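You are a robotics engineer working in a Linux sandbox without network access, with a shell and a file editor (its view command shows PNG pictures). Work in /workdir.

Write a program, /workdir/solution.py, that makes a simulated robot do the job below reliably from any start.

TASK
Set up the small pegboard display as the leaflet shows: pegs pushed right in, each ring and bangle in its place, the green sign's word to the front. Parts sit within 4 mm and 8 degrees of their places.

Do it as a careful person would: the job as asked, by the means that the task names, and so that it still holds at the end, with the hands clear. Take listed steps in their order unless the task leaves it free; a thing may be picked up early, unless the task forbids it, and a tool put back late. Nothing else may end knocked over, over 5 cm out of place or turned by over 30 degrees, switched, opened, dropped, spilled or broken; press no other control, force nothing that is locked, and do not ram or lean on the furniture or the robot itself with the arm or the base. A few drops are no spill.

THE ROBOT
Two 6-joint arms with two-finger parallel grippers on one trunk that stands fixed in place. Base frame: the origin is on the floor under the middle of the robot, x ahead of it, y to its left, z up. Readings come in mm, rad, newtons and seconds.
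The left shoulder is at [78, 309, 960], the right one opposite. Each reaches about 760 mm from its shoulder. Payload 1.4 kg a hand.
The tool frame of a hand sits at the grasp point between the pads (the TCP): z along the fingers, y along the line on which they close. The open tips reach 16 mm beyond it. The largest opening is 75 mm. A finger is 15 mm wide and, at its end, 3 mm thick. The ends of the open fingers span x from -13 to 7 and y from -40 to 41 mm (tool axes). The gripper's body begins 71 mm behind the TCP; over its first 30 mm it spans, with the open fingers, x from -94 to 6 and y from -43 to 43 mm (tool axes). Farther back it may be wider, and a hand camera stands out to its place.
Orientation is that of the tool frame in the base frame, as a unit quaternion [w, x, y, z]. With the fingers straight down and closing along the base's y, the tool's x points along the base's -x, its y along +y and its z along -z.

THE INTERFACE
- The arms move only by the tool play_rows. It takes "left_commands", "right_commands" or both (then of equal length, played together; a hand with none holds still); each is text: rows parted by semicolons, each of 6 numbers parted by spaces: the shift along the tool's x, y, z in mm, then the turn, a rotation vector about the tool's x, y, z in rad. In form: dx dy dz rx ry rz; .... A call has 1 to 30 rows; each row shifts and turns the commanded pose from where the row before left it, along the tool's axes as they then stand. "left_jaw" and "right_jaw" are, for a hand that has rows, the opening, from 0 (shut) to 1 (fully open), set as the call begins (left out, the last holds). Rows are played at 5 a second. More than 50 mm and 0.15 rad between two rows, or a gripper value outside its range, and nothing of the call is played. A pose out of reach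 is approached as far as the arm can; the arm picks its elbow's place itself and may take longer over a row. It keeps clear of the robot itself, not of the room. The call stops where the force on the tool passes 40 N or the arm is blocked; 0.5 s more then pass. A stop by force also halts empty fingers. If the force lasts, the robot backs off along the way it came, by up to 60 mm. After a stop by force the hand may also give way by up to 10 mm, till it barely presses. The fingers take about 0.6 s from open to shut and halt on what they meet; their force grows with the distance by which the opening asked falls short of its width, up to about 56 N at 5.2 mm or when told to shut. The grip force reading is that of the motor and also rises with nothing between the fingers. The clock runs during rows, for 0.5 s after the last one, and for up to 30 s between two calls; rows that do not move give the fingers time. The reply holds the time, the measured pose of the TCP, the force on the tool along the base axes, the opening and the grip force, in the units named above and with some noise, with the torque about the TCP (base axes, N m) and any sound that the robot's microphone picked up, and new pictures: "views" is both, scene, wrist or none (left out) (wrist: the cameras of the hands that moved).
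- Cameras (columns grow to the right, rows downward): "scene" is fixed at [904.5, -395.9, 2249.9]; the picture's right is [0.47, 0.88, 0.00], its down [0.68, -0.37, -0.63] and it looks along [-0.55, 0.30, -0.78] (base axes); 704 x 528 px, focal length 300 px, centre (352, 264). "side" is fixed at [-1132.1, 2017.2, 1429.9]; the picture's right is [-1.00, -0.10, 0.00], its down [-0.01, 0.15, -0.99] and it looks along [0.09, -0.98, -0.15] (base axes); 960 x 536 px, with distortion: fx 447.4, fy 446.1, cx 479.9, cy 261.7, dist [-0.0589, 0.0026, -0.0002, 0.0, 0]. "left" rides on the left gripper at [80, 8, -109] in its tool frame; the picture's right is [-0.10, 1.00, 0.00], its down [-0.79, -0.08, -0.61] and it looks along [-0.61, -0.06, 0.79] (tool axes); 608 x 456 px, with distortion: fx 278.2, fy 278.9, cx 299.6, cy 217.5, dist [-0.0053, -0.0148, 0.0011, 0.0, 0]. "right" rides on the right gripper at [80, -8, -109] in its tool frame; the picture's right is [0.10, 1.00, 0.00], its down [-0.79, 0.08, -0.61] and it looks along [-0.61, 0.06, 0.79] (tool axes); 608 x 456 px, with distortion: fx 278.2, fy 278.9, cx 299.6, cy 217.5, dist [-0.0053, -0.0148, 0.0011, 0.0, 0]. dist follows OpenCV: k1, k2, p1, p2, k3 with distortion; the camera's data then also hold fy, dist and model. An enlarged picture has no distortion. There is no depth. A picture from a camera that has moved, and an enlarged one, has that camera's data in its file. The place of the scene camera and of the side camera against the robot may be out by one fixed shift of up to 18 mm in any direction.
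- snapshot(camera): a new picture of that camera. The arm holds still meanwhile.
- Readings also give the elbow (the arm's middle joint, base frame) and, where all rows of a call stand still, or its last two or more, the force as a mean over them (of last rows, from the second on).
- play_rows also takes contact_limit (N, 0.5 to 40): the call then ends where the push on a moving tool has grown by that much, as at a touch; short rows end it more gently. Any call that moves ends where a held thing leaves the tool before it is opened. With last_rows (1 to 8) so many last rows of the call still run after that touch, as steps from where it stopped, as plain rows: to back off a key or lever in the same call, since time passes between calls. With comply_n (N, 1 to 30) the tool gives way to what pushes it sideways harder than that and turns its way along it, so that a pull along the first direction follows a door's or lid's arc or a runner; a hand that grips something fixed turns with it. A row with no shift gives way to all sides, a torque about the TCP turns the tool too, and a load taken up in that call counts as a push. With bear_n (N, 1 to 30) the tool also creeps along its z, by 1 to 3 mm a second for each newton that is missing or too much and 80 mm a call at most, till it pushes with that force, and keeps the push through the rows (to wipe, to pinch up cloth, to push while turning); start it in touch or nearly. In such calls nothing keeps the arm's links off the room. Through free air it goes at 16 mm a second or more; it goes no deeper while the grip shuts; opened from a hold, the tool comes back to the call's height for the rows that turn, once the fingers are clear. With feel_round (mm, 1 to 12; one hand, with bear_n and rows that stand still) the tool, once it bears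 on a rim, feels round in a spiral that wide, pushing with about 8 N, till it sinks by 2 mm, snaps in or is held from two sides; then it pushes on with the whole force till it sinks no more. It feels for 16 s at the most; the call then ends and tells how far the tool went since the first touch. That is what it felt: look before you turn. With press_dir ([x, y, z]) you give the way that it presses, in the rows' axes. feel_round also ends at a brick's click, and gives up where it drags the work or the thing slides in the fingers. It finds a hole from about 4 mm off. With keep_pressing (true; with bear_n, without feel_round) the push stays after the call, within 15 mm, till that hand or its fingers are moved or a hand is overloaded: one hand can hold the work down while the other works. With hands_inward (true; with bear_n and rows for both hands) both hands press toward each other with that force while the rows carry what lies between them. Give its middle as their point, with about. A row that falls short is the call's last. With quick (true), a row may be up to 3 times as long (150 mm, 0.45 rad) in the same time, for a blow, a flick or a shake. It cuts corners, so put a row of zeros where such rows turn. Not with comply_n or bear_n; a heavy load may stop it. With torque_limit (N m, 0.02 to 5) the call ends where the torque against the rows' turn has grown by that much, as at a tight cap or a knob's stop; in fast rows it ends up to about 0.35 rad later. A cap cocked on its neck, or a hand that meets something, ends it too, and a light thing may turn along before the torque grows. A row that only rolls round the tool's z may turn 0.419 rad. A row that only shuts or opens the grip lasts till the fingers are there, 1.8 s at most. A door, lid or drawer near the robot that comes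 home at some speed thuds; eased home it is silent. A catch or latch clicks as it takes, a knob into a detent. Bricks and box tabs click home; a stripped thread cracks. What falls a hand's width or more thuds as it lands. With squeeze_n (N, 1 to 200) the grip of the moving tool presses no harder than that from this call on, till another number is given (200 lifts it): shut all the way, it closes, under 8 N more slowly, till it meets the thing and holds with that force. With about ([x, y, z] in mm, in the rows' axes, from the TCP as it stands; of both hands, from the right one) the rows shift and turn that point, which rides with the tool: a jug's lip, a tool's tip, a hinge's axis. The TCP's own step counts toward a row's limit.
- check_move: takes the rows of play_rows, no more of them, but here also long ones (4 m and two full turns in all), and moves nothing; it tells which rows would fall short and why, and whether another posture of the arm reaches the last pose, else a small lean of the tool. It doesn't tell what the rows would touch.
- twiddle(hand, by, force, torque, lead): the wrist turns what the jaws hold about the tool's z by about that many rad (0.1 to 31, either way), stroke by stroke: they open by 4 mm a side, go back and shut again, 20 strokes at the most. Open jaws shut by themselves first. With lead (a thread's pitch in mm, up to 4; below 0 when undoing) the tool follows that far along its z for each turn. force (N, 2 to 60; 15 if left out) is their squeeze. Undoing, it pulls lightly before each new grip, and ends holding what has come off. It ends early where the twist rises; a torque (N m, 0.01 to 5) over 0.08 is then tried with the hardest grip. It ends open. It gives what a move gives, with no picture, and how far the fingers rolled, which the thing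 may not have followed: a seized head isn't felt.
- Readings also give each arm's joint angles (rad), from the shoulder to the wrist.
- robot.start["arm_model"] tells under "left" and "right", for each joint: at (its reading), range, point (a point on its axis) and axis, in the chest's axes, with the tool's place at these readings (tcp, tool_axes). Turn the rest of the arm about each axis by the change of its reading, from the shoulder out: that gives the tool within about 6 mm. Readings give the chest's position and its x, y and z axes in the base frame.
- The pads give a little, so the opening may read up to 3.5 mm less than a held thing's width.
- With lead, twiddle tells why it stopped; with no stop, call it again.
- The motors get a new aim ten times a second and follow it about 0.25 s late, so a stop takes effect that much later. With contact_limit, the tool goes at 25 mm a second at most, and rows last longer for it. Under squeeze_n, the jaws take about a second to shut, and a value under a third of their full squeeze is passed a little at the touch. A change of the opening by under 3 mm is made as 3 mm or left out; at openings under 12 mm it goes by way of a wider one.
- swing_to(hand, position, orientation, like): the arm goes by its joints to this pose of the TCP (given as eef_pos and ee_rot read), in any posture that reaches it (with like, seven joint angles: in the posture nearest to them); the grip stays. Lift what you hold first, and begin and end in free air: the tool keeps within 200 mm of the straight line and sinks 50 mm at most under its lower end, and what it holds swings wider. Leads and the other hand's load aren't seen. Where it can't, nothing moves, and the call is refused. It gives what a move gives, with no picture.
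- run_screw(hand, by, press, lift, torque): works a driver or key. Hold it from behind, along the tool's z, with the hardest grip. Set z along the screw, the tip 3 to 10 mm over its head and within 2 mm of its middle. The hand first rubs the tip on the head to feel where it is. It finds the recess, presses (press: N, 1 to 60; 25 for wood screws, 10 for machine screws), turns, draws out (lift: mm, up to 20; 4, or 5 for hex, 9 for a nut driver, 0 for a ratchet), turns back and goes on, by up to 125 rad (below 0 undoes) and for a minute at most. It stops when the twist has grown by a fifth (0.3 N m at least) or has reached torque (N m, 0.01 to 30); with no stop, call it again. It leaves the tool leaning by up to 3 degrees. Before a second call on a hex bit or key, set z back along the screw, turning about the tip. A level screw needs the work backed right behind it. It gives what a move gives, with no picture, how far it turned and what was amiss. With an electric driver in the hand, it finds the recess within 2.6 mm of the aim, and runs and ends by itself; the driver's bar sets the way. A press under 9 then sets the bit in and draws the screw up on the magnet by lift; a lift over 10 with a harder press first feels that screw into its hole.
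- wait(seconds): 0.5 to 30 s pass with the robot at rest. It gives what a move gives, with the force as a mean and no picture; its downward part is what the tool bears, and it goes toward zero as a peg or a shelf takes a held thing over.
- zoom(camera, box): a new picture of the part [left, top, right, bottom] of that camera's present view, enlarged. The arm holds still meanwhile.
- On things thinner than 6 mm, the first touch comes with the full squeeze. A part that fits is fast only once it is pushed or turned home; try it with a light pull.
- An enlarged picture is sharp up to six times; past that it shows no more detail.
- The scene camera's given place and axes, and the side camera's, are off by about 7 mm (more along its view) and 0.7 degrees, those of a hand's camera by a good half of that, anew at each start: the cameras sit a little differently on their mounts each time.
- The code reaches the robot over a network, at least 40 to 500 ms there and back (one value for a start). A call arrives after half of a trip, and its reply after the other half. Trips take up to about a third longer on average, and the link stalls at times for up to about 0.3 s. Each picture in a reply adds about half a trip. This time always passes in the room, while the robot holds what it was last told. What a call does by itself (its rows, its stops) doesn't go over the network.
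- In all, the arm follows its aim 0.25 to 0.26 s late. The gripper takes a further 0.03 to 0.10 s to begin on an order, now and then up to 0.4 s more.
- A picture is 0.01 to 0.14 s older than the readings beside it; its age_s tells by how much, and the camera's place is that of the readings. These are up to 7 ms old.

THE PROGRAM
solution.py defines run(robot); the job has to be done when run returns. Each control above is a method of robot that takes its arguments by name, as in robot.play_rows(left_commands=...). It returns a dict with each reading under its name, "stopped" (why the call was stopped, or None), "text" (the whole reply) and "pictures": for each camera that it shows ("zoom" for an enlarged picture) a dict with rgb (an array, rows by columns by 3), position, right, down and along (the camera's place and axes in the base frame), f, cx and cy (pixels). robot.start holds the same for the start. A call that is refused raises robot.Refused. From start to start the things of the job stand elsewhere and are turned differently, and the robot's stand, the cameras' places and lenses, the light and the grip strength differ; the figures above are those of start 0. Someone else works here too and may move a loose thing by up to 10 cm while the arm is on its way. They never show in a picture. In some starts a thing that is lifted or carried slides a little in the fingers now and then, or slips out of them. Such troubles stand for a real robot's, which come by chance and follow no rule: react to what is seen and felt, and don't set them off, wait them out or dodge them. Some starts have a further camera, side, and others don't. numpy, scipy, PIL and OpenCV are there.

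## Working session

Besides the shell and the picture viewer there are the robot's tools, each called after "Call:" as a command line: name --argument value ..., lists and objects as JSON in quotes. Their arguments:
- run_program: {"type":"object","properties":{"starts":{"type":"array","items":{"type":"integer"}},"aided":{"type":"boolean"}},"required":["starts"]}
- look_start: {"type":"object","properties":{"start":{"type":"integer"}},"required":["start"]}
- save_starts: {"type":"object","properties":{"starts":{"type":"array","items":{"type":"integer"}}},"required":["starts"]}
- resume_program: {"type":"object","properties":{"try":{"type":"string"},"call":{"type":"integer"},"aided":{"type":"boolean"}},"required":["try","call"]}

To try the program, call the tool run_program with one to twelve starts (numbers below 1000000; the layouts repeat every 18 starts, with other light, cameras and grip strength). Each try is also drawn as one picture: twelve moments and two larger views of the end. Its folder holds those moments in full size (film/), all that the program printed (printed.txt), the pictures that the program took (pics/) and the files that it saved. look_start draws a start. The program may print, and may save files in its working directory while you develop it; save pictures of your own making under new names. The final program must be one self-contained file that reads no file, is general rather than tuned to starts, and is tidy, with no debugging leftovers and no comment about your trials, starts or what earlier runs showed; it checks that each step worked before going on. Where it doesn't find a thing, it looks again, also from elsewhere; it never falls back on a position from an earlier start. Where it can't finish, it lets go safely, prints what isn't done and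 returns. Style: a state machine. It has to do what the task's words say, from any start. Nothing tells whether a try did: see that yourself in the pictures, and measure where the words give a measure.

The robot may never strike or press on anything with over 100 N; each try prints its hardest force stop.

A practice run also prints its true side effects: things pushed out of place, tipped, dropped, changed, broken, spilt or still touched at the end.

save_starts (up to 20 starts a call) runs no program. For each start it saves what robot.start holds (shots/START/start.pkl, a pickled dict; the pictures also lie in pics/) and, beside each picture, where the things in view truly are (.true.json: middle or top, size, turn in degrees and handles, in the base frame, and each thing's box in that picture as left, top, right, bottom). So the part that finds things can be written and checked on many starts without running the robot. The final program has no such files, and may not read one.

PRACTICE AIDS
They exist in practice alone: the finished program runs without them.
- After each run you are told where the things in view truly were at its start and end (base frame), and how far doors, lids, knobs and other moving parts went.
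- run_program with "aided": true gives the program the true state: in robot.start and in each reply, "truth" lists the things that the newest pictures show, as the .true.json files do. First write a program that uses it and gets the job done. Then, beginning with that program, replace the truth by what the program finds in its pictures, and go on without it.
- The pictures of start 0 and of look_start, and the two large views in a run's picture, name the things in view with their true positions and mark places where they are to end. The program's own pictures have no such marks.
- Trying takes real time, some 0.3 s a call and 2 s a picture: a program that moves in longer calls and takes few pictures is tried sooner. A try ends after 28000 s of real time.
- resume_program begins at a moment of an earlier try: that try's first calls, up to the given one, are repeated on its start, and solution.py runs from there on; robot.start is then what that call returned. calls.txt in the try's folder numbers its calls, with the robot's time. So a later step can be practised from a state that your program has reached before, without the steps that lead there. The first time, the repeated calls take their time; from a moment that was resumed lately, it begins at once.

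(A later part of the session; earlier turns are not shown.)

```bash
cd /workdir; sed -n 218,275p dev/core.py; cat dev/cal.py
```

```text
class Can(Box):
    """A solid cylinder about z."""

    def beyond(self, local):
        return np.stack([np.hypot(local[..., 0], local[..., 1]), np.abs(local[..., 2])], -1) - self.half[1:]


def distances(centres, radii, solids):
    """Least distance of spheres (..., n) from each of the solids (..., k); far ones count as 30 mm away."""
    flat = centres.reshape(-1, len(radii), 3)
    low, high = flat.min(0) - radii[:, None] - 30, flat.max(0) + radii[:, None] + 30
    found = np.full(centres.shape[:-2] + (len(solids),), 30.0)
    for k, solid in enumerate(solids):
        near = np.all((solid.high > low) & (solid.low < high), 1)
        if near.any():
            found[..., k] = (solid.distance(centres[..., near, :]) - radii[near]).min(-1)
    return found


def least_distance(centres, radii, solids):
    return distances(centres, radii, solids).min(-1, initial=30.0)


TRUNK = [Box(shift(0, 0, 830), (162, 520, 28)), Box(shift(-60, 0, 1200), (55, 70, 330)),
         Box(shift(60, 300, 900), (50, 50, 65)), Box(shift(60, -300, 900), (50, 50, 65))]


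# ---------------------------------------------------------------- one arm

class Trouble(Exception):
    """A step could not be done as planned."""


BAND = np.array([3.0, 12.5, 6.0, 11.0, 7.5, 5.5]) / 1000
STIFFNESS = np.array([80.0, 80.0, 80.0, 10.0, 10.0, 10.0])
SWEEP = np.array([1.0, 1.0, 1.0, 0.7, 0.5, 0.3])


class Arm:
    """One arm. Poses given to it and taken from it are true ones: readings plus the calibrated errors."""

    def __init__(self, robot, name):
        self.robot, self.name = robot, name
        self.sign = 1 if name == "left" else -1
        self.base = self.stand = shift(60.0, 300.0 * self.sign, round(robot.start["chest position"][2]))
        self.offset, self.play, self.flex = np.zeros(6), np.zeros(6), np.zeros(6)
        self.bias, self.way = np.zeros(6), np.zeros(6)
        self.other, self.read, self.grey = None, None, np.zeros(3)
        self.load, self.forces, self.routes, self.synchronous = np.zeros((0, 4)), {}, 0, True
        self.update(robot.start)
        self.command = forward(self.stand, self.read)
        picture = robot.start["pictures"][name]
        self.mount = inv(self.command) @ camera_pose(picture)

    def update(self, reply):
        q = np.array(reply[self.name + "_joint angles"])[JOINTS]
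        if self.name == "left":
from core import *
#BEGIN


# ---------------------------------------------------------------- pictures

class View:
    """A picture of a hand camera with the arm's state at that moment."""

    def __init__(self, arm, picture):
        self.arm, self.read, self.way, self.gap = arm, arm.read, arm.way, arm.gap
        self.effort = arm.effort(arm.read)
        self.rgb = np.ascontiguousarray(picture["rgb"][..., :3])
        self.size = np.array(self.rgb.shape[1::-1])
        self.f = np.array([picture["f"], picture.get("fy", picture["f"])])
        self.centre = np.array([picture["cx"], picture["cy"]])
        self.dist = np.array(picture.get("dist", np.zeros(5)), float)
        self.wobble, self.blurs = np.zeros(6), {}
        self.place()
        self.open = self.free()

    def blurred(self, sigma):
        sigma = max(round(sigma * 2) / 2, 0.5)
        if sigma not in self.blurs:
            self.blurs = {sigma: cv2.GaussianBlur(self.rgb.astype(np.float32), (0, 0), sigma)}
        return self.blurs[sigma]

    def place(self):
        self.q = self.read + self.arm.error(self.read, self.way, self.effort) + self.wobble
        self.tool = forward(self.arm.base, self.q)
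        self.pose = self.tool @ self.arm.mount
        self.eye = self.pose[:3, 3]

    def project(self, points):
        """Pixels of points in the base frame; points behind the camera land far outside."""
        local = (np.asarray(points) - self.eye) @ self.pose[:3, :3]
        x = local[..., :2] / np.maximum(local[..., 2:], 1e-3)
        r = np.minimum((x ** 2).sum(-1, keepdims=True), 2.5)
        k1, k2, p1, p2, _ = self.dist
        cross = 2 * x[..., :1] * x[..., 1:]
        x = x * (1 + k1 * r + k2 * r * r) + cross * [p1, p2] + (r + 2 * np.minimum(x * x, 2.5)) * [p2, p1]
        return x * self.f + self.centre

    def normalised(self, pixels):
        K = np.array([[self.f[0], 0, self.centre[0]], [0, self.f[1], self.centre[1]], [0, 0, 1]])
        return cv2.undistortPoints(np.reshape(pixels, (-1, 1, 2)).astype(float), K, self.dist)[:, 0]

    def rays(self, pixels):
        return unit(np.c_[self.normalised(pixels), np.ones(len(pixels))] @ self.pose[:3, :3].T)

    def on_plane(self, pixels, z):
        rays = self.rays(pixels)
        return self.eye + rays * ((z - self.eye[2]) / np.minimum(rays[:, 2], -1e-3))[:, None]

    def free(self):
        """Mask of the pixels that the own gripper leaves free."""
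        mask = np.full(self.rgb.shape[:2], 255, np.uint8)
        half = self.gap / 2
        tip = [(6, 0, 16), (6, 3.5, 16), (-7, 0, 16), (-7, 3.5, 16)]
        neck = [(6, 0, -10), (6, 8, -10), (-21, 0, -10), (-21, 6, -10)]
        waist = [(6, 0, -34), (6, 14, -34), (-40, 0, -34), (-40, 10, -34)]
        root = [(6, 0, -52), (6, 22, -52), (-63, 0, -52), (-63, 18, -52), (6, 28, -71), (-94, 0, -60), (-94, 28, -71)]
        solids = [[(x, s * (half + y), z) for x, y, z in part] for s in (-1, 1)
                  for part in (tip + neck, neck + waist, waist + root)]
        solids.append([(x, y, z) for x in (6, -94) for y in (-half - 28, half + 28) for z in (-61, -78)])
        solids.append([(x, y, z) for x in (6, -94) for y in (-45, 45) for z in (-71, -105)])
        solids.append([(x, y, z) for x in (-12, -94) for y in (-34, 34) for z in (-91, -150)])
        corners = np.array([(x, y, z) for x in (-3, 3) for y in (-1.5, 1.5) for z in (-3, 3)])
        for solid in solids:
            points = apply(self.tool, (np.array(solid)[:, None] + corners).reshape(-1, 3))
            hull = cv2.convexHull(np.clip(self.project(points), -2e4, 2e4).round().astype(np.int32))
            cv2.fillConvexPoly(mask, hull, 0)
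        return mask

    def sample(self, image, points, border=0):
        """Values of an image of this view at a grid of points in the base frame."""
        pixels = np.clip(self.project(points), -1e4, 1e4).astype(np.float32)
        return cv2.remap(image, pixels[..., 0], pixels[..., 1], cv2.INTER_LINEAR, borderValue=border)


def ground(x0, x1, y0, y1, step, z):
    x, y = np.meshgrid(np.arange(x0, x1, step), np.arange(y0, y1, step), indexing="ij")
    return np.stack([x, y, np.full(x.shape, float(z))], -1)


# ---------------------------------------------------------------- self-calibration

def features(view):
    """SIFT points of the picture as it looks from straight above: normalised pixels, descriptors, places."""
    grid = ground(100, 1100, -700, 700, 1.0, TABLE + 15)
    image = view.sample(cv2.cvtColor(view.rgb, cv2.COLOR_RGB2GRAY), grid)
    steep = (view.eye[2] - TABLE) / np.linalg.norm(grid - view.eye, axis=-1) > 0.42
    mask = cv2.erode((view.sample(view.free(9.0), grid) > 250) * steep * np.uint8(255), np.ones((9, 9), np.uint8))
    sift = cv2.SIFT_create(1500, contrastThreshold=0.015, enable_precise_upscale=True)
    keys, descriptors = sift.detectAndCompute(image, mask)
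    if len(keys) < 2:
        return np.zeros((0, 2)), np.zeros((0, 128), np.float32), np.zeros((0, 3))
    places = np.array([(100 + k.pt[1], -700 + k.pt[0], TABLE + 15) for k in keys])
    local = apply(inv(view.pose), places)
    return local[:, :2] / local[:, 2:], np.sqrt(descriptors / descriptors.sum(1, keepdims=True)), places


def directions(view, x):
    return unit(np.c_[x, np.ones(len(x))] @ view.pose[:3, :3].T)


def match(views, found, gate):
    """Pairs (view, point, view, point) that look alike and whose rays pass within the gate (rad)."""
    pairs = []
    for i, a in enumerate(views):
        for j, b in enumerate(views[:i]):
            if min(len(found[i][0]), len(found[j][0])) < 2:
                continue
            ra, rb = directions(a, found[i][0]), directions(b, found[j][0])
            plane = unit(np.cross(a.eye - b.eye, ra))
            likeness = np.where(np.abs(plane @ rb.T) < gate, found[i][1] @ found[j][1].T, 0)
            best, rows = likeness.argmax(1), np.arange(len(ra))
            first, mutual = likeness[rows, best], likeness.argmax(0)[best] == rows
            likeness[rows, best] = 0
            good = mutual & (first > 0.9) & (1 - first < 0.55 * (1 - likeness.max(1)))
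            good &= np.linalg.norm(found[i][2] - found[j][2][best], axis=1) < 250
            pairs += [(i, k, j, best[k]) for k in rows[good]]
    return pairs


def chains(pairs):
    """Joins pairs into tracks over several views."""
    track_of = {}
    for i, k, j, m in pairs:
        a, b = track_of.setdefault((i, k), {(i, k)}), track_of.setdefault((j, m), {(j, m)})
        if a is not b and not {v for v, _ in a} & {v for v, _ in b}:
            a |= b
            track_of.update({member: a for member in b})
    return [sorted(t) for t in {id(t): t for t in track_of.values()}.values() if len(t) > 1]


USUAL_PLAY = 0.002
USUAL_FLEX = np.array([0.8, 0.85, 0.4, 3.0, 3.5, 3.0]) / 1000
SPREAD = np.r_[[0.05] * 6, [0.0005] * 6, np.array([0.1, 0.2, 0.3, 0.7, 0.7, 0.7]) / 1000,
               [3.0, 3.0, 5.0], [0.006] * 3, [4.0] * 3, [0.006] * 2]
WOBBLE = 0.001


def adjust(views, found, tracks, scales, state):
    """Bundle adjustment of both arms' joint errors and camera mounts; returns the points and their misfit."""
    arms = list(state)
    point = np.array([n for n, track in enumerate(tracks) for _ in track])
    seen_by = np.array([i for track in tracks for i, _ in track])
    x = np.array([found[i][0][k] for track in tracks for i, k in track])
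    size = len(SPREAD) * len(arms)
    prior = 1 / np.r_[np.tile(SPREAD, len(arms)), np.full(6 * len(views), WOBBLE)] ** 2

    def total(values):
        out = np.zeros((len(tracks),) + values.shape[1:])
        np.add.at(out, point, values)
        return out

    weight = np.ones(len(x))
    for scale in scales:
        poses = np.array([v.pose for v in views])[seen_by]
        R, eye = poses[:, :3, :3], poses[:, :3, 3]
        ray = unit(np.einsum("nij,nj->ni", R, np.c_[x, np.ones(len(x))]))
        across = (np.eye(3) - ray[:, :, None] * ray[:, None, :]) * weight[:, None, None]
        pull = np.diag([0, 0, 1e-5])
        points = np.linalg.solve(total(across) + pull + 1e-9 * np.eye(3),
                                 total(across @ eye[..., None]) + pull @ [[0], [0], [TABLE]])[..., 0]
        arm = points[point] - eye
        local = np.einsum("nji,nj->ni", R, arm)
        depth = np.maximum(local[:, 2], 50)
        misfit = 278 * (x - local[:, :2] / depth[:, None])
        lens = np.concatenate([np.broadcast_to(np.eye(2), (len(x), 2, 2)), -(local[:, :2] / depth[:, None])[..., None]], 2)
        by_point = 278 / depth[:, None, None] * lens @ R.transpose(0, 2, 1)
        by_view = np.concatenate([-by_point, np.cross(by_point, arm[:, None])], 2)
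        sound = (local[:, 2] > 80) & (np.abs(points[point, 2] - TABLE - 120) < 150 + 3 * scale)
        weight = sound / (1 + (misfit ** 2).sum(1) / scale ** 2) ** 2 + 1e-6
        w = (weight * sound / max(0.5, 0.4 * scale) ** 2)[:, None, None]
        own = np.linalg.inv(total(w * by_point.transpose(0, 2, 1) @ by_point) + 1e-6 * np.eye(3))
        mixed = np.zeros((len(tracks), len(views), 6, 3))
        mixed[point, seen_by] = w * by_view.transpose(0, 2, 1) @ by_point
        mixed = mixed.reshape(len(tracks), -1, 3)
        reduced = mixed @ own
        H = -np.tensordot(reduced, mixed, ([0, 2], [0, 2]))
        g = -np.einsum("nij,nj->i", reduced, total((w * by_point * misfit[..., None]).sum(1)))
        A = np.zeros((6 * len(views), len(prior)))
        for i, view in enumerate(views):
            mine, rows = seen_by == i, slice(6 * i, 6 * i + 6)
            H[rows, rows] += np.einsum("nki,nkj->ij", w[mine] * by_view[mine], by_view[mine])
            g[rows] += np.einsum("nki,nk->i", w[mine] * by_view[mine], misfit[mine])
            J, first = jacobian(view.arm.base, view.q, view.eye), arms.index(view.arm) * len(SPREAD)
            tilt = np.vstack([np.cross(np.eye(3)[:2], view.eye - view.arm.base[:3, 3]).T, np.eye(3, 2)])
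            side, torque = view.arm.strain(view.read, view.way, view.effort)
            A[rows, first:first + len(SPREAD)] = np.c_[J, J * side, J * torque,
                                                       np.kron(np.eye(2), view.pose[:3, :3]), np.eye(6, 3), tilt]
            A[rows, size + 6 * i:size + 6 * i + 6] = J
        values = np.concatenate([state[a][0] for a in arms] + [v.wobble for v in views])
        values += np.linalg.solve(A.T @ H @ A + np.diag(prior), A.T @ g - prior * values)
        for a, new in zip(arms, np.split(values[:size], len(arms))):
            state[a][0] = new
            a.offset, a.play, a.flex = new[:6], USUAL_PLAY + new[6:12], USUAL_FLEX + new[12:18]
            a.mount = state[a][1] @ pose(rot(new[21:24]), new[18:21])
            a.base = a.stand @ pose(rot(np.r_[new[27:], 0]), new[24:27])
        for view, wobble in zip(views, values[size:].reshape(-1, 6)):
            view.wobble = wobble
            view.place()
    good = sound & (np.linalg.norm(misfit, axis=1) < 1.5)
    return points[total(good * 1.0) >= 3], np.bincount(seen_by[good], minlength=len(views))


def calibrate(views):
    """Finds the arms' true kinematics from the survey; returns the points seen and the support of each view."""
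    state = {v.arm: [np.zeros(len(SPREAD)), v.arm.mount] for v in views}
    found = [features(v) for v in views]
    pairs = match(views, found, 0.3)
    pairs = pairs[::len(pairs) // 4000 + 1]
    adjust(views, found, [[p[:2], p[2:]] for p in pairs], (60, 40, 25, 15, 10, 6, 4, 3, 2, 2), state)
    return adjust(views, found, chains(match(views, found, 0.012)), (4, 3, 2, 1.5, 1.2, 1, 1, 1), state)
```

```bash
cd /workdir; cat dev/job.py
```

```text
from act import *
from contextlib import suppress
from enum import Enum, auto
#BEGIN


# ---------------------------------------------------------------- the job

SURVEY = {
    "right": [[-0.34, -0.23, 2.52, 0.54, 0.75, 1.67], [0.59, 0.58, 1.29, 0.74, 1.14, 1.46],
              [1.01, 0.34, 1.33, 1.12, 1.49, 0.37], [0.29, 0.54, 1.17, 1.2, 1.81, -0.19],
              [0.88, 0.69, 0.84, 1.11, 1.96, -1.36], [0.56, 0.32, 1.38, 1.26, 2.06, -1.69],
              [1.35, -0.16, 2.02, 1.26, 2.31, -1.6], [1.34, -0.8, 2.34, 0.92, 2.13, -1.59],
              [1.1, 0.21, 2.22, 0.79, 2.3, -1.15], [1.24, 0.33, 2.3, -0.3, 2.42, -1.72],
              [0.72, 0.09, 2.54, -0.3, 2.03, -1.58], [0.4, -0.3, 2.2, 0.6, 1.57, 0.0]],
    "left": [[0.39, -0.24, 2.05, 0.85, 2.32, -1.57], [0.22, 0.09, 1.68, 1.29, 2.26, -1.71],
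             [-0.62, 0.72, 0.9, 0.99, 1.86, -1.77], [-0.85, 0.55, 1.0, 1.27, 1.69, 0.12],
             [-0.16, 0.28, 1.16, 1.33, 1.53, 0.3], [-1.4, 0.34, 1.31, 1.33, 1.03, 1.41],
             [-0.87, 0.57, 1.12, 0.8, 1.27, 1.72], [-1.3, 0.21, 1.67, 1.27, 0.93, 1.53],
             [-1.12, 0.48, 2.11, -0.05, 0.72, 1.59], [-1.4, 0.1, 2.35, -0.2, 1.0, 1.3],
             [-1.32, -0.5, 2.25, 1.13, 0.77, 1.6], [-0.7, -0.5, 2.0, 0.9, 1.57, 0.0]]}
# Until the bench has been seen, the arms keep out of where low things, the board and the leaflet may stand.
UNSEEN = [Box(shift(665, 0, 750), (535, 1000, 50)), Box(shift(515, 325, 845), (315, 175, 145)),
          Box(shift(885, 0, 840), (315, 1000, 140))]
PATIENCE = 8


def parked(arm):
    return np.array([0.6 * arm.sign, -0.6, 1.9, 1.2, np.pi / 2, 0])


class Goal:
    """Where a thing is to go: its final pose on another thing, or a pose at which it rests on the bench."""

    def __init__(self, thing, host, local):
        self.thing, self.host, self.local, self.final = thing, host, local, host is not None
        self.placed, self.done, self.troubles, self.picks = False, False, 0, 0

    @property
    def place(self):
        return self.local if self.host is None else self.host.pose @ self.local

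    def station(self, board):
        return destination(self.thing, self.place, board) if self.final else lying(self.thing, self.place)

    def misfit(self):
        """Distance (mm) and angle (degrees) of the thing from its place."""
        off = inv(self.place) @ self.thing.pose
        if isinstance(self.thing.shape, Turned):
            angle = np.degrees(np.arccos(min(abs(off[2, 2]) if self.thing.shape.bore else off[2, 2], 1)))
        else:
            angle = min(np.degrees(np.linalg.norm(log((off @ like)[:3, :3]))) for like in self.thing.likes())
        return np.linalg.norm(off[:3, 3]), angle


def leaflet(bench):
    """The steps of the leaflet in their order."""
    board, cones, rings = bench.board, bench.all("cone"), bench.all("ring")
    rings = min(rings, rings[::-1], key=lambda r: sum(np.sum((a.pose - b.pose)[:3, 3] ** 2) for a, b in zip(r, cones)))
    return ([Goal(board, bench.foot, SEAT)]
            + [Goal(peg, board, peg_place(hole)) for peg, hole in zip(bench.all("peg"), PEG_HOLES)]
            + [Goal(bench.shelf, board, SHELF_PLACE)]
            + [goal for ring, cone, recess in zip(rings, cones, RECESSES)
               for goal in (Goal(ring, cone, RING_PLACE), Goal(cone, bench.shelf, recess))]
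            + [Goal(bangle, board, bangle_place(bangle.kind)) for bangle in bench.all("bangle")]
            + [Goal(bench.sign, board, SIGN_PLACE)])


class State(Enum):
    SURVEY = auto()
    PREPARE = auto()
    SLIDE = auto()
    CHOOSE = auto()
    PICK = auto()
    CARRY = auto()
    HAND_OVER = auto()
    PLACE = auto()
    CHECK = auto()
    RECOVER = auto()
    SEARCH = auto()
    INSPECT = auto()
    FINISH = auto()


class Job:
    """The state machine. Each state is the method of its name and returns the next state."""

    def __init__(self, robot):
        self.arms = left, right = [Arm(robot, "left"), Arm(robot, "right")]
        left.other, right.other = right, left
        self.bench, self.steps = None, []
        self.step = self.goal = self.like = self.meeting = self.viewer = self.trouble = self.missing = None
        self.course, self.aside, self.prepared, self.slides = None, None, False, 0
        self.exits = {left: [], right: []}

    def run(self, state=State.SURVEY):
        while state is not None:
            state = self.enter(state)

    def enter(self, state):
        try:
            return getattr(self, state.name.lower())()
        except Trouble as trouble:
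            print("%s: %s" % (state.name.lower(), trouble))
            self.trouble = trouble
            return None if state is State.FINISH else State.RECOVER

    # ------------------------------------------------------------ helpers of the states

    def withdraw(self, arm):
        """Backs out of a tight place by the way that was noted on coming in."""
        exits, self.exits[arm] = self.exits[arm], []
        for T in exits:
            move(arm, T)

    def park(self, arm):
        self.withdraw(arm)
        if np.abs(arm.q - parked(arm)).max() > 0.15:
            arm.go(parked(arm), self.bench.solids())

    def travel(self, arm, goal):
        """Takes an arm, with what it holds, by a free way to a pose or posture."""
        held = next((t for t in self.bench.things if t.holder is arm), None)
        self.withdraw(arm)
        if not any(t.holder is arm.other for t in self.bench.things):
            self.park(arm.other)
        upright = held.local[:3, 2] if held and held.kind in ("cone", "board") else None
        arm.go(goal, self.bench.solids(), 20.0 if held is self.bench.board else 35.0, upright=upright)

    def planned_board(self):
        """The pose that the board has or will have in the foot."""
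        if self.bench.board.carrier is self.bench.foot:
            return self.bench.board.pose
        return (self.bench.foot.pose if self.course is None else standing(self.course[-1])) @ SEAT

    def later(self, thing):
        """The solids that will be there when a thing's turn comes."""
        bench, F = self.bench, self.planned_board() @ inv(SEAT)
        order = [bench.foot] + [step.thing for step in self.steps]
        mounted = [(t, T) for t, T in [(bench.foot, F)] + display(bench, F) if order.index(t) < order.index(thing)]
        return [s for t, T in mounted for s in t.solids(T)] + bench.solids(thing, *(t for t, _ in mounted))

    def transfer(self):
        thing = self.step.thing
        if self.aside is None:
            return Transfer(self.bench, self.arms, thing, self.step.station(self.planned_board()))
        B = self.planned_board()
        T = next((T for t, T in display(self.bench, B @ inv(SEAT)) if t is thing), self.step.place)
        return Transfer(self.bench, self.arms, thing, destination(thing, T, B), self.later(thing))

    def approach(self, arm, thing, grip, station, like):
        """Brings the open hand round a thing, looking at it on the way; tells whether it had stayed in its place."""
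        self.withdraw(arm)
        arm.escape(self.bench.solids())
        arm.grip(grip.opening, rows=2)
        for hover in (1, 0):
            before, stops = thing.pose, station().backed(station().poses[like] @ grip.pose)
            if hover:
                self.travel(arm, stops[hover])
            else:
                move(arm, stops[hover])
            self.exits[arm] = list(stops[1:])
            if not sight(self.bench, thing, [picture(arm, around(thing, 40 if hover else 15))]):
                raise Lost(thing)
            if np.linalg.norm(thing.pose[:3, 3] - before[:3, 3]) > 7:
                return False
        tool = station().poses[like] @ grip.pose
        self.exits[arm] = list(station().backed(tool))
        back = unit(self.exits[arm][0][:3, 3] - tool[:3, 3])
        if thing.kind == "foot":
            close_in(arm, moved(tool, 8 * back), 2 * back)
            move(arm, tool, 4.0, learn=0)
        else:
            close_in(arm, tool, 3 * back)
        return True

    def inspect_hand(self, thing):
        """Measures how a thing sits in the hand. The board is too near the hand's camera for that."""
        view = picture(thing.holder, around(thing, 10))
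        if not holds(thing.holder, thing.grip):
            raise Lost(thing)
        if thing is not self.bench.board and not sight(self.bench, thing, [view]):
            sight(self.bench, thing, [view], 14.0)
        bear(self.bench, thing)

    def view_from(self, point, direction, distance, screens):
        """Brings the camera of an empty hand to see a point from about a direction; returns that arm."""
        free = [arm for arm in self.arms if not any(t.holder is arm for t in self.bench.things)]
        for arm in sorted(free, key=lambda a: np.linalg.norm(a.base[:3, 3] - point - distance * unit(direction))):
            q = vantage(arm, point, direction, distance, self.bench.solids(), screens)
            if q is not None:
                self.travel(arm, q)
                return arm
        raise Trouble("no camera gets the view that is needed")

    def watchers(self, arm, goal):
        """The hands whose cameras show a thing at its place; the other hand is brought there if it is needed."""
        if not goal.final or goal.thing.kind not in ("board", "sign"):
            return [arm]
        point = apply(goal.place, (0, 0, -60) if goal.thing.kind == "board" else (0, 0, -30))
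        direction = goal.place[:3, :3] @ (-1, 0.4 * arm.other.sign, 0.5 if goal.thing.kind == "board" else 0.1)
        q = vantage(arm.other, point, direction, 290.0, self.bench.solids(), [])
        if q is None:
            raise Trouble("the other hand cannot see the %s" % goal.thing.kind)
        arm.other.go(q, self.bench.solids())
        return [arm.other] + [arm] * (goal.thing.kind == "sign")

    def observe(self, viewer, goal):
        """Measures a thing near its place and the thing that it goes on, both in one picture; tells whether it shows."""
        thing, host, bench = goal.thing, goal.host, self.bench
        points = np.vstack([around(thing, 8), apply(goal.place, CORNERS * (thing.shape.half + 8))])
        if host is bench.board:
            points = np.vstack([points, apply(host.pose, CORNERS * [9, 55, 55] + goal.local[:3, 3] * [0, 1, 1])])
        if host is bench.shelf:
            points = np.vstack([points, around(host, 4)])
        view = picture(viewer, points)
        if thing.holder and not holds(thing.holder, thing.grip):
            raise Lost(thing)
        if host is bench.shelf:
            sight(bench, bench.board, [view])
        if host is not None and sight(bench, host, [view]) is False:
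            raise Lost(host)
        shows = sight(bench, thing, [view]) or sight(bench, thing, [view], 14.0)
        if thing.holder:
            if shows is False:
                raise Lost(thing)
            bear(bench, thing)
        return shows

    # ------------------------------------------------------------ the states

    def survey(self):
        left, right = self.arms
        left.follow([left.q - [0, 0.3, 0, 0, 0, 0]])
        left.go(parked(left), UNSEEN)
        views = []
        for arm in (right, left):
            for q in SURVEY[arm.name]:
                arm.go(q, UNSEEN)
                views.append(picture(arm))
            arm.go(parked(arm), UNSEEN)
        calibrate(views)
        balance(views)
        self.bench = Bench([Thing(kind, T) for kind, T in inventory(views)], views)
        self.steps = leaflet(self.bench)
        for arm in self.arms:
            arm.postures = easy_postures(arm)
        return State.PREPARE

    def prepare(self):
        """Gets the foot to where the arms reach all of the display, and fetches what the display would shut in."""
        bench = self.bench
        self.step, self.aside = self.steps[0], None
        if awkwardness(bench, self.arms, bench.foot.pose) > 2.1 + 0.3 * self.slides:
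            corners, blocking = foot_plan(bench, self.arms)
            self.course = np.vstack([corners[0]] + [sweep(a, b)[1:] for a, b in zip(corners, corners[1:])])
            if not blocking:
                return State.SLIDE
            thing, keep_out = blocking[0], [Box(F, FOOT.half + 10) for F in standing(self.course[::-2])]
        else:
            self.course, keep_out = None, []
            thing = next((s.thing for s in self.steps if s.thing.kind != "board" and self.shut_in(s.thing)), None)
            if thing is None:
                self.prepared = True
                return State.CHOOSE
        self.step, self.aside = next(s for s in self.steps if s.thing is thing), keep_out
        return State.PICK

    def shut_in(self, thing):
        """Whether the hands will not get at a thing once the parts before it are mounted."""
        solids, (station, grips) = self.later(thing), source(self.bench, thing)
        costs = [min(rate(arm, grips, station, solids).min() for arm in self.arms)]
        if thing.kind == "cone":
            station = Station(thing.pose @ RING_PLACE @ thing.likes(), [45 * UP])
            costs.append(min(rate(arm, GRIPS["ring"], station, solids).min() for arm in self.arms))
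        return max(costs) > 3.5

    def slide(self):
        bench, foot = self.bench, self.bench.foot
        self.slides += 1
        arm, grip, n = stroke(bench, self.arms, self.course)
        if arm is None:
            raise Trouble("no hand can slide the foot")
        if self.approach(arm, foot, grip, lambda: Station(foot.pose, [0 * UP]), 0):
            arm.grip(0)
            if holds(arm, grip):
                drag(arm, foot, grip, self.course[:n])
            unload(arm)
            arm.grip(grip.opening)
            self.exits[arm] = [moved(arm.pose, d) for d in ABOVE]
            self.withdraw(arm)
            if not sight(bench, foot, [picture(arm)], 14.0):
                raise Lost(foot)
        return State.PREPARE

    def choose(self):
        if not self.prepared:
            return State.PREPARE
        self.step, self.aside = next((s for s in self.steps if not s.done), None), None
        return State.INSPECT if self.step is None else State.CHECK if self.step.placed else State.PICK

    def pick(self):
        bench, thing, plan = self.bench, self.step.thing, self.transfer()
        self.step.picks += 1
        if self.step.picks > 2 * PATIENCE:
            return State.FINISH
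        cost, arm, grip, like = plan.pick() if self.aside is None else (np.inf, None, None, None)
        if arm is None:
            cost, arm, grip, like = plan.pick(plan.rests(self.aside))
        if arm is None:
            raise Trouble("no hand can take the %s" % thing.kind)
        if not self.approach(arm, thing, grip, lambda: source(bench, thing)[0], like):
            return State.PICK
        station = source(bench, thing)[0]
        arm.grip(0)
        if not holds(arm, grip):
            arm.grip(grip.opening)
            raise Lost(thing)
        attach(bench, thing, station.poses[like], arm, grip)
        self.exits[arm] = [moved(arm.pose, d) for d in station.way]
        self.withdraw(arm)
        return State.CARRY

    def carry(self):
        """Measures how the thing sits in the hand and decides how it gets on from there."""
        thing, plan = self.step.thing, self.transfer()
        arm = thing.holder
        self.inspect_hand(thing)
        grip = Grip(inv(thing.local), thing.grip.opening, thing.grip.width, places=thing.grip.places)
        if self.aside is None:
            costs = plan.placing(arm, [grip])[0]
            if np.isfinite(costs.min()):
                self.goal, self.like = self.step, int(costs.argmin())
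                return State.PLACE
            cost, *self.meeting = plan.handing(arm, grip)
            if np.isfinite(cost):
                return State.HAND_OVER
        rests = plan.rests(self.aside)
        costs = rate(arm, [grip], rests, plan.solids)[0]
        if np.isinf(costs.min()):
            raise Trouble("the %s cannot be set down" % thing.kind)
        self.goal, self.like = Goal(thing, None, rests.poses[costs.argmin()]), 0
        return State.PLACE

    def hand_over(self):
        bench, thing, (posture, grip) = self.bench, self.step.thing, self.meeting
        giver, taker = thing.holder, thing.holder.other
        self.travel(giver, posture)
        self.inspect_hand(thing)
        tool = thing.pose @ grip.pose
        taker.grip(grip.opening, rows=2)
        self.travel(taker, tool @ shift(z=-55))
        self.exits[taker] = [tool @ shift(z=-55)]
        if not sight(bench, thing, [picture(taker, around(thing, 10))]):
            raise Lost(thing)
        tool = thing.pose @ grip.pose
        close_in(taker, tool, -3 * tool[:3, 2], 1.0)
        taker.grip(0)
        if not holds(taker, grip):
            taker.grip(grip.opening)
            raise Trouble("the other hand misses the %s" % thing.kind)
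        opening, self.exits[taker] = thing.grip.opening, []
        attach(bench, thing, thing.pose, taker, grip)
        unload(giver)
        giver.grip(opening)
        self.exits[giver] = [giver.pose @ shift(z=-55)]
        self.park(giver)
        return State.CARRY

    def place(self):
        bench, goal, thing = self.bench, self.goal, self.goal.thing
        arm = thing.holder

        def station():
            return goal.station(self.planned_board())

        def stops():
            return [moved(station().poses[self.like] @ inv(thing.local), d) for d in station().way]

        self.travel(arm, stops()[1])
        viewers = self.watchers(arm, goal)
        self.observe(viewers[0], goal)
        self.exits[arm] = stops()[1:]
        move(arm, stops()[0])
        for _ in range(3):
            for viewer in viewers:
                self.observe(viewer, goal)
            if np.linalg.norm(thing.pose[:3, 3] - (stops()[0] @ thing.local)[:3, 3]) < 4.0:
                break
            arm.settle(stops()[0], thing.local[:3, 3], 1.5, 30.0)
        self.exits[arm] = stops()
        place = station().poses[self.like]
        if goal.final and thing is bench.board:
            seat_board(arm, thing, place)
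        elif goal.final and thing is bench.sign:
            seat_sign(arm, thing, place)
        elif goal.final and thing.kind == "peg":
            seat_peg(bench, arm, thing, lambda: station().poses[self.like])
        elif goal.final and thing.kind == "ring":
            lower(arm, thing, place, 20.0, 8.0)
        else:
            lower(arm, thing, place, 6.0 if goal.final and thing is bench.shelf else 4.0)
        unload(arm)
        arm.rest()
        thing.put(goal.place if goal.final else thing.pose, goal.host)
        goal.placed = True
        self.exits[arm] = list(station().backed(arm.pose))
        arm.grip(thing.grip.opening)
        if goal.final and thing.kind == "peg":
            press_peg(bench, arm, thing, thing.pose)
        self.withdraw(arm)
        if not goal.final:
            if self.observe(arm, goal) is False:
                raise Lost(thing)
            return State.CHOOSE
        self.viewer = viewers[0]
        return State.CHECK

    def check(self):
        """Measures whether a thing that has been let go sits in its place."""
        step, viewer, self.viewer = self.step, self.viewer, None
        if viewer is None or not self.observe(viewer, step):
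            direction = self.planned_board()[:3, :3] @ (-1, 0.5 * (-1) ** step.troubles, 0.6)
            viewer = self.view_from(step.place[:3, 3], direction, 220.0, self.bench.screens(step.thing, step.host))
            if not self.observe(viewer, step):
                raise Lost(step.thing)
        distance, angle = step.misfit()
        step.done = step.placed = distance < 3.0 and angle < 6.0
        if not step.done:
            raise Trouble("the %s is off by %.1f mm and %.0f degrees" % (step.thing.kind, distance, angle))
        return State.CHOOSE

    def recover(self):
        """Backs out, and goes on from where the thing now is."""
        self.step.troubles += 1
        if self.step.troubles > PATIENCE:
            return State.FINISH
        thing = self.step.thing
        arm = thing.holder
        if arm:
            arm.forces.pop("press", None)
            arm.rest(2)
            if not holds(arm, thing.grip):
                unload(arm)
                thing.put(thing.pose)
                self.trouble = Lost(thing)
        for arm in self.arms:
            self.withdraw(arm)
        if isinstance(self.trouble, Lost) and not self.trouble.thing.holder:
            self.missing = self.trouble.thing
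            return State.SEARCH
        return State.CARRY if thing.holder else State.CHOOSE

    def search(self):
        bench = self.bench
        thing = bench.foot if self.missing.carrier is bench.foot else self.missing
        middle = np.r_[thing.pose[:2, 3], TABLE + 20]
        area = tuple(middle[[0, 0, 1, 1]] + np.array([-1, 1, -1, 1]) * (130 + thing.shape.half.max()))
        free = [arm for arm in self.arms if not any(t.holder is arm for t in bench.things)]
        arm, views = min(free, key=lambda a: np.linalg.norm(a.base[:3, 3] - middle)), []
        rise = 0.4 if thing is bench.board else 1
        for direction in ((-0.3, 0, 1), (-0.6, -0.7, rise), (-0.6, 0.7, rise), (0, -1, rise)):
            q = vantage(arm, middle, direction, 260.0, bench.solids(), bench.screens(thing))
            if q is not None:
                self.travel(arm, q)
                views.append(picture(arm))
                if len(views) > 1 and relocate(bench, thing, views, area):
                    for step in self.steps:
                        step.placed &= step.thing is not thing
                        step.done &= step.thing is not thing and (step.host is not thing or thing is bench.foot)
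                    self.prepared &= thing is not bench.foot or bench.board.carrier is not None
                    return State.CARRY if self.step.thing.holder else State.CHOOSE
        raise Lost(thing)

    def inspect(self):
        return State.FINISH

    def finish(self):
        """Sets down whatever is still held, takes the hands away and tells what is left undone."""
        for thing in [t for t in (self.bench.things if self.bench else []) if t.holder]:
            arm = thing.holder
            with suppress(Trouble):
                self.put_down(thing)
            arm.grip(thing.grip.opening)
        for arm in self.arms if self.bench else []:
            with suppress(Trouble):
                self.park(arm)
        for step in self.steps:
            if not step.done:
                print("not done: the %s is not in its place" % step.thing.kind)

    def put_down(self, thing):
        arm, solids = thing.holder, self.bench.solids()
        spots = [T @ like for T in free_spots(thing, solids, self.bench.foot.pose) for like in thing.likes()]
        if spots:
            costs = rate(arm, [Grip(inv(thing.local), thing.grip.opening, 0)], Station(spots, [30 * UP]), solids)[0]
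            if np.isfinite(costs.min()):
                self.travel(arm, moved(spots[costs.argmin()] @ inv(thing.local), 30 * UP))
                lower(arm, thing, spots[costs.argmin()], 4.0)
        thing.put(thing.pose)
        unload(arm)


def run(robot):
    Job(robot).run()
```

```bash
cd /workdir; cat dev/act.py
```

```text
from plan import *
#BEGIN


# ---------------------------------------------------------------- looking

CORNERS = np.array([(x, y, z) for x in (-1, 1) for y in (-1, 1) for z in (-1, 1)], float)

# How freely a mounted thing may shift (mm) along and turn (degrees) about the display's axes.
PLAY = {"board": (3, 3, 1, 0.3, 1.5, 1), "peg": (4, 0.3, 0.3, 0.1, 1.2, 0.8), "shelf": (3, 0.7, 0.7, 0.5, 2, 1),
        "cone": (2, 2, 0.7, 2, 2, 0.1), "ring": (0.7, 0.7, 2.5, 4, 4, 0.1), "bangle": (4, 1, 0.7, 0.1, 3, 5),
        "sign": (0.7, 4, 1.5, 1.5, 2, 0.5)}


class Lost(Trouble):
    """A thing is not where it was thought to be."""

    def __init__(self, thing):
        super().__init__("the %s is not where it was" % thing.kind)
        self.thing = thing


def around(thing, margin):
    return apply(thing.pose, CORNERS * (thing.shape.half + margin))


def picture(arm, points=None):
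    """A picture from the hand at rest, enlarged round some points if they are given."""
    arm.rest(2)
    if points is not None:
        wide = View(arm, arm.robot.start["pictures"][arm.name])
        pixels = np.clip(wide.project(points), 0, wide.size)
        half = np.clip(np.max(np.ptp(pixels, axis=0) / wide.size), 1 / 6, 1) * wide.size / 2
        middle = np.clip((pixels.min(0) + pixels.max(0)) / 2, half, wide.size - half)
        if half[0] < 0.42 * wide.size[0]:
            box = [int(v) for v in np.r_[middle - half, middle + half]]
            return View(arm, arm.robot.zoom(camera=arm.name, box=box)["pictures"]["zoom"])
    return View(arm, arm.robot.snapshot(camera=arm.name)["pictures"][arm.name])


def sight(bench, thing, views, reach=6.0):
    """Refits a thing where it is thought to be; tells whether the pictures bear it out, or None if it is hidden."""
    ringed = thing.kind == "cone" and len(bench.riders(thing)) > 1
    T, screens = thing.pose, bench.screens(*bench.riders(thing) if ringed else [thing], size=0)
    if thing.holder:
        play = (2, 0.8, 2, 1.5, 2.5, 1.5) if thing.holder is views[0].arm else (2, 2, 2, 1.5, 1.5, 1.5)
        frame = thing.holder.pose @ shift(z=8)
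    elif thing.carrier is None:
        play, frame = resting_play(thing.kind, T, reach)
    else:
        pivot = apply(T, {"board": (0, 0, -105), "peg": (0, 0, 28)}.get(thing.family, (0, 0, 0)))
        play, frame = PLAY[thing.family], pose(bench.foot.pose[:3, :3], pivot)

    def fitted(start, colour=None if ringed else thing.colour):
        return fit(RINGED if ringed else thing.shape, colour, start, views, play, reach, screens, start @ inv(T) @ frame)

    found = fitted(T)
    if found.seen < 24:
        return None
    if thing.carrier is None and found.support < 0.88 and thing.shape.half[1] > 60:
        slid = [fitted(found.pose @ shift(y=y)) for y in (-30, -20, -10, 10, 20, 30)]
        found = max([found] + slid, key=lambda f: f.support + 0.05 * (f is found))
    if found.support < 0.45:
        found = fitted(T, None)
        found.support -= 0.0 if thing.holder else 0.3
    if found.support < 0.45:
        return False
    if thing.carrier is bench.foot:
        bench.foot.put(standing(spot_of(found.pose @ inv(SEAT))))
    thing.put(found.pose, thing.carrier)
    return True


def relocate(bench, thing, views, area):
    """Searches an area of the bench for a thing that has been moved; tells whether it was found."""
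    others = [t.pose[:3, 3] for t in bench.all(thing.family) if t is not thing and t.kind == thing.kind]
    screens = bench.screens(*bench.riders(thing))
    for found in find(thing.kind, views, area, len(others) + 1, screens):
        T = found.pose
        if found.support > 0.65 and found.seen > 40 and all(np.linalg.norm(T[:3, 3] - p) > 15 for p in others):
            if thing.kind == "sign":
                T = faced(T, views, screens)
            thing.put(T)
            return True
    return False


def vantage(arm, point, direction, distance, solids, screens):
    """A posture from which the hand's camera sees a point from about a direction and a distance."""
    random = np.random.default_rng(2)
    n = 4000
    back = unit(unit(np.array(direction, float)) + random.normal(0, 0.3, (n, 3)))
    away = distance * random.uniform(0.8, 1.4, n)
    across = unit(np.cross(back, random.normal(0, 1, (n, 3))))
    cameras = np.tile(np.eye(4), (n, 1, 1))
    cameras[:, :3] = np.stack([across, np.cross(-back, across), -back, point + away[:, None] * back], -1)
    q = arm.solve(cameras @ turn("x", -20) @ inv(arm.mount))
    cost = np.sum((back - unit(np.array(direction, float))) ** 2, 1) * 8 + np.log(away / distance) ** 2 * 6 + 0.1 * np.abs(q[:, 5])
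    order = np.array([k for k in np.argsort(cost) if arm.room(q[k]) > 0.08][:300], int)
    if len(order):
        order = order[(arm.clearance(q[order], solids) > 24) & (arm.apart(q[order]) > 40)]
    for k in order:
        if not hidden(cameras[k, :3, 3], point[None], screens)[0]:
            return q[k]
    return None


# ---------------------------------------------------------------- handling

FRICTION = 0.42
WEIGHTS = {"foot": 7.5, "board": 5.7, "shelf": 0.65, "sign": 0.9, "bangle": 0.2}


def holds(arm, grip):
    return grip.width - 4.5 < arm.gap < grip.width + 3


def attach(bench, thing, T, arm, grip):
    """Notes that an arm has taken a thing which lay at T; the pads have centred it."""
    local = inv(arm.pose) @ T
    local[1, 3] -= apply(local, grip.pose[:3, 3])[1]
    thing.put(arm.pose @ local, arm)
    thing.grip = grip
    bear(bench, thing)


def bear(bench, thing):
    """Has the arm allow for the bulk and the weight of what it holds."""
    arm = thing.holder
    arm.load = np.vstack([rider.balls(inv(arm.pose) @ rider.pose) for rider in bench.riders(thing)])
    arm.forces = {"weight": (thing.local[:3, 3], WEIGHTS.get(thing.family, 0.1) * UP)}


def unload(arm):
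    arm.load, arm.forces = np.zeros((0, 4)), {}


def move(arm, goal, step=15.0, **options):
    """Moves straight to a pose; a stop on the way is a trouble."""
    if not arm.line(goal, step, **options) or arm.short_of(goal):
        raise Trouble("the %s arm was held up" % arm.name)


def yield_to(arm, goal, step=4.0):
    """Aims at a pose without leading the joints, so that what the hand touches can guide it."""
    if not arm.send(arm.spaced([arm.aim(arm.to_read(arm.solve(goal)))], step)):
        raise Trouble("the %s arm was stopped" % arm.name)


def close_in(arm, goal, by, tolerance=1.2):
    """Brings the fingers exactly to a pose, coming from a shift of some millimetres."""
    move(arm, moved(goal, by), 10.0)
    arm.settle(goal, (0, 0, 10), tolerance, 25.0)


def tilted(thing, place, vertex, shift_by, about_x, about_y):
    """The tool pose with the held thing near its place, tilted about one of its vertices."""
    return place @ pose(p=np.add(vertex, shift_by)) @ turn("x", about_x) @ turn("y", about_y) @ pose(p=-vertex) @ inv(thing.local)


def seat_board(arm, board, place):
    """Puts one corner of the tilted board into the slot, against its corner, and then rights the board."""
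    vertex = np.array([-9, 130, -117.5])
    tip, weight = apply(board.local, vertex), arm.forces["weight"]

    def at(x, y, depth, about_x, about_y):
        return tilted(board, place, vertex, (x, y, 28 - depth), -about_x, -about_y)

    move(arm, at(4, -5, -8, 3, 10))
    arm.settle(at(4, -5, -8, 3, 10), tip, 1.5, 100)
    move(arm, at(4, -5, 8, 3, 10), 3.0, learn=0)
    arm.forces["press"] = (tip, place[:3, :3] @ [-1.5, 1.5, -1.5])
    for step in ((8, 3, 10), (9, 3, 7), (11, 3, 4), (13, 3, 2), (14, 3, 0), (15, 2, 0), (17, 1, 0), (22, 0, 0), (30, 0, 0)):
        yield_to(arm, at(0, 0, *step))
    arm.forces = {"weight": weight}
    yield_to(arm, at(0, 0, 40, 0, 0))
    arm.forces = {"press": (np.zeros(3), -12 * UP)}
    arm.rest()


def seat_sign(arm, sign, place):
    """Lays the front lip of the tilted sign against the board's face and then rights the sign."""
    side = np.sign(inv(sign.local)[1, 3] - 100 * inv(sign.local)[1, 2] + 1e-6)
    vertex = np.array([-9.5, 70 * side, -22])
    tip = apply(sign.local, vertex)

    def at(x, depth, about_x, about_y):
        return tilted(sign, place, vertex, (x, 0, 12 - depth), -about_x * side, -about_y)

    move(arm, at(-3, -4, 2, 10))
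    arm.settle(at(-3, -4, 2, 10), tip, 0.8, 70)
    move(arm, at(-3, 4, 2, 10), 3.0, learn=0)
    move(arm, at(2.5, 4.5, 2, 10), 3.0, learn=0)
    for step in ((2, 5.5, 2, 6), (2, 6.5, 2, 2), (2, 7, 2, 0), (1.5, 8, 1, 0), (1, 10, 0, 0), (0.5, 14, 0, 0)):
        move(arm, at(*step), 3.0, learn=0)
    arm.forces = {"press": (np.zeros(3), -4 * UP)}
    arm.rest()


def give(bench, peg):
    """How far the board may lean back at the height of a peg before it stands firm."""
    return 2.0 + 0.03 * (peg.pose[2, 3] - bench.foot.pose[2, 3])


def entered(peg, view, depth):
    """Whether a peg is hidden in the board to some depth: where that part would show, the picture has the board."""
    near = unit(apply(inv(peg.pose), view.eye) * [1, 1, 0])
    spot, side = 4.9 * near + (38.8 - depth) * UP, 12 * np.cross(UP, near)
    spots = apply(peg.pose, [[spot, 5.5 * near + 17 * UP, spot + side, spot - side]])
    end, body, *board = tint(view.sample(view.blurred(0.5), spots))[0] * [0.3, 1, 1]
    return min(np.linalg.norm(end - b) for b in board) < np.linalg.norm(end - body)


def wiggle(arm, start, end, across, sway, phase=0.0, rows=28):
    """Goes from one pose to another while swaying to all sides in the plane of two axes; ends without sway."""
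    n = np.arange(1, rows + 1)
    heading, size = phase + np.pi * n / 28, sway * np.sin(np.pi * n / 4)
    shifts = np.c_[np.cos(heading), np.sin(heading)] @ across * size[:, None]
    path = [moved(end, d + max(0, 1 - 1.4 * k / rows) * (start - end)[:3, 3]) for k, d in zip(n, shifts)]
    if not arm.send(arm.lead(arm.solve(np.array(path)))[0]):
        raise Trouble("the %s arm was stopped" % arm.name)


def seat_peg(bench, arm, peg, place):
    """Rubs the peg's tip lightly round the hole till it sinks in, and works it home. place() gives its present place."""
    tip, aim = apply(peg.local, (0, 0, 39)), np.zeros(2)

    def at(x, y, depth):
        return place() @ shift(x, y, depth - 17.5) @ inv(peg.local)

    def look():
        view = picture(arm, apply(peg.pose, CORNERS * [60, 60, 32] + [0, 0, 26]))
        if not holds(arm, peg.grip):
            raise Lost(peg)
        sight(bench, bench.board, [view], 9.0)
        return view, apply(inv(place()) @ peg.pose, (0, 0, 39)) - 21.5 * UP

    move(arm, at(0, 0, -4), 6.0)
    look()
    arm.settle(at(0, 0, -3), tip, 0.8, 30.0, tries=4)
    start, end, sway = at(0, 0, 0), at(0, 0, give(bench, peg) / 2), 4.5
    for attempt in range(9):
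        arm.forces["press"] = (tip, 1.4 * place()[:3, 2])
        wiggle(arm, start, end, place()[:3, :2].T, sway, 0.9 * attempt)
        view, (*off, depth) = look()
        if depth > 12.5 and entered(peg, view, 8.0):
            return
        if depth > 5 or (depth > 1 and entered(peg, view, 2.3)):
            start, end, sway = at(*off, depth), at(*off, min(depth + 6.5, 17.5)), 4.0
        else:
            aim = np.clip(aim - 0.4 * np.array(off), -4, 4)
            start, end, sway = at(*aim, depth), at(*aim, depth + 1), min(6 + 0.7 * attempt, 9)
    raise Trouble("a peg does not find its hole")


def press_peg(bench, arm, peg, place):
    """Pushes a peg right in with the tips of the shut fingers."""
    axis, R, tip = place[:3, 2], arm.pose[:3, :3], np.array([5.0, 0, 16])
    touch = pose(R, apply(place, (0, 0, -39)) - R @ tip)
    move(arm, moved(touch, -14 * axis))
    arm.grip(0, rows=4)
    arm.settle(moved(touch, -10 * axis), tip, 1.2, 10.0)
    move(arm, moved(touch, give(bench, peg) * axis), 3.0, learn=0)


def lower(arm, thing, place, height, end=-0.8):
    """Centres the held thing at a height over its place and brings it down to the end height."""
    goal = place @ inv(thing.local)
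    move(arm, moved(goal, (height + 2) * UP), 10.0)
    if arm.settle(moved(goal, height * UP), thing.local[:3, 3], 0.7, 30.0, np.diag([1, 1, 0.5])) > 2.5:
        raise Trouble("the %s does not come to rest over its place" % thing.kind)
    move(arm, moved(goal, end * UP), 3.0, learn=0)


def drag(arm, foot, grip, way):
    """Slides the pinched foot along a way of spots. The arm bears part of its weight and makes up for the friction."""
    soles, ahead, aim = CORNERS[::2] * [50, 135, 17], np.zeros(3), spot_of(foot.pose)
    local = inv(arm.pose) @ foot.pose
    lift = 3.0 if abs(grip.pose[1, 3]) > 60 else 5.0
    shares = np.maximum(WEIGHTS["foot"] - lift * (1 + soles[:, 1] * grip.pose[1, 3] / 135 ** 2), 0) / 4
    for spot in list(way[4:-2:4]) + [way[-1]] * 3:
        headings = unit(apply(standing(spot), soles) - apply(foot.pose, soles))
        arm.forces = dict(enumerate(zip(apply(local, soles), FRICTION * shares[:, None] * headings)))
        arm.forces["weight"] = (np.array([0, 0, 12.0]), lift * UP)
        path = arm.solve(standing(sweep(aim, spot + ahead)[1:]) @ inv(local))
        if arm.room(path).min() < -0.02 or not arm.follow(path, 6.0, learn=0):
            return
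        aim = spot + ahead
        foot.put(standing(spot_of(arm.pose @ local)))
        lag = spot - spot_of(foot.pose)
        lag[2] = (lag[2] + 180) % 360 - 180
        if not holds(arm, grip) or np.any(np.abs(lag) > [35, 35, 14]):
            return
        if np.all(spot == way[-1]) and np.all(np.abs(lag) < [3, 4, 1.2]):
            return
        ahead = np.clip(ahead + 0.8 * lag, [-20, -20, -10], [20, 20, 10])
```

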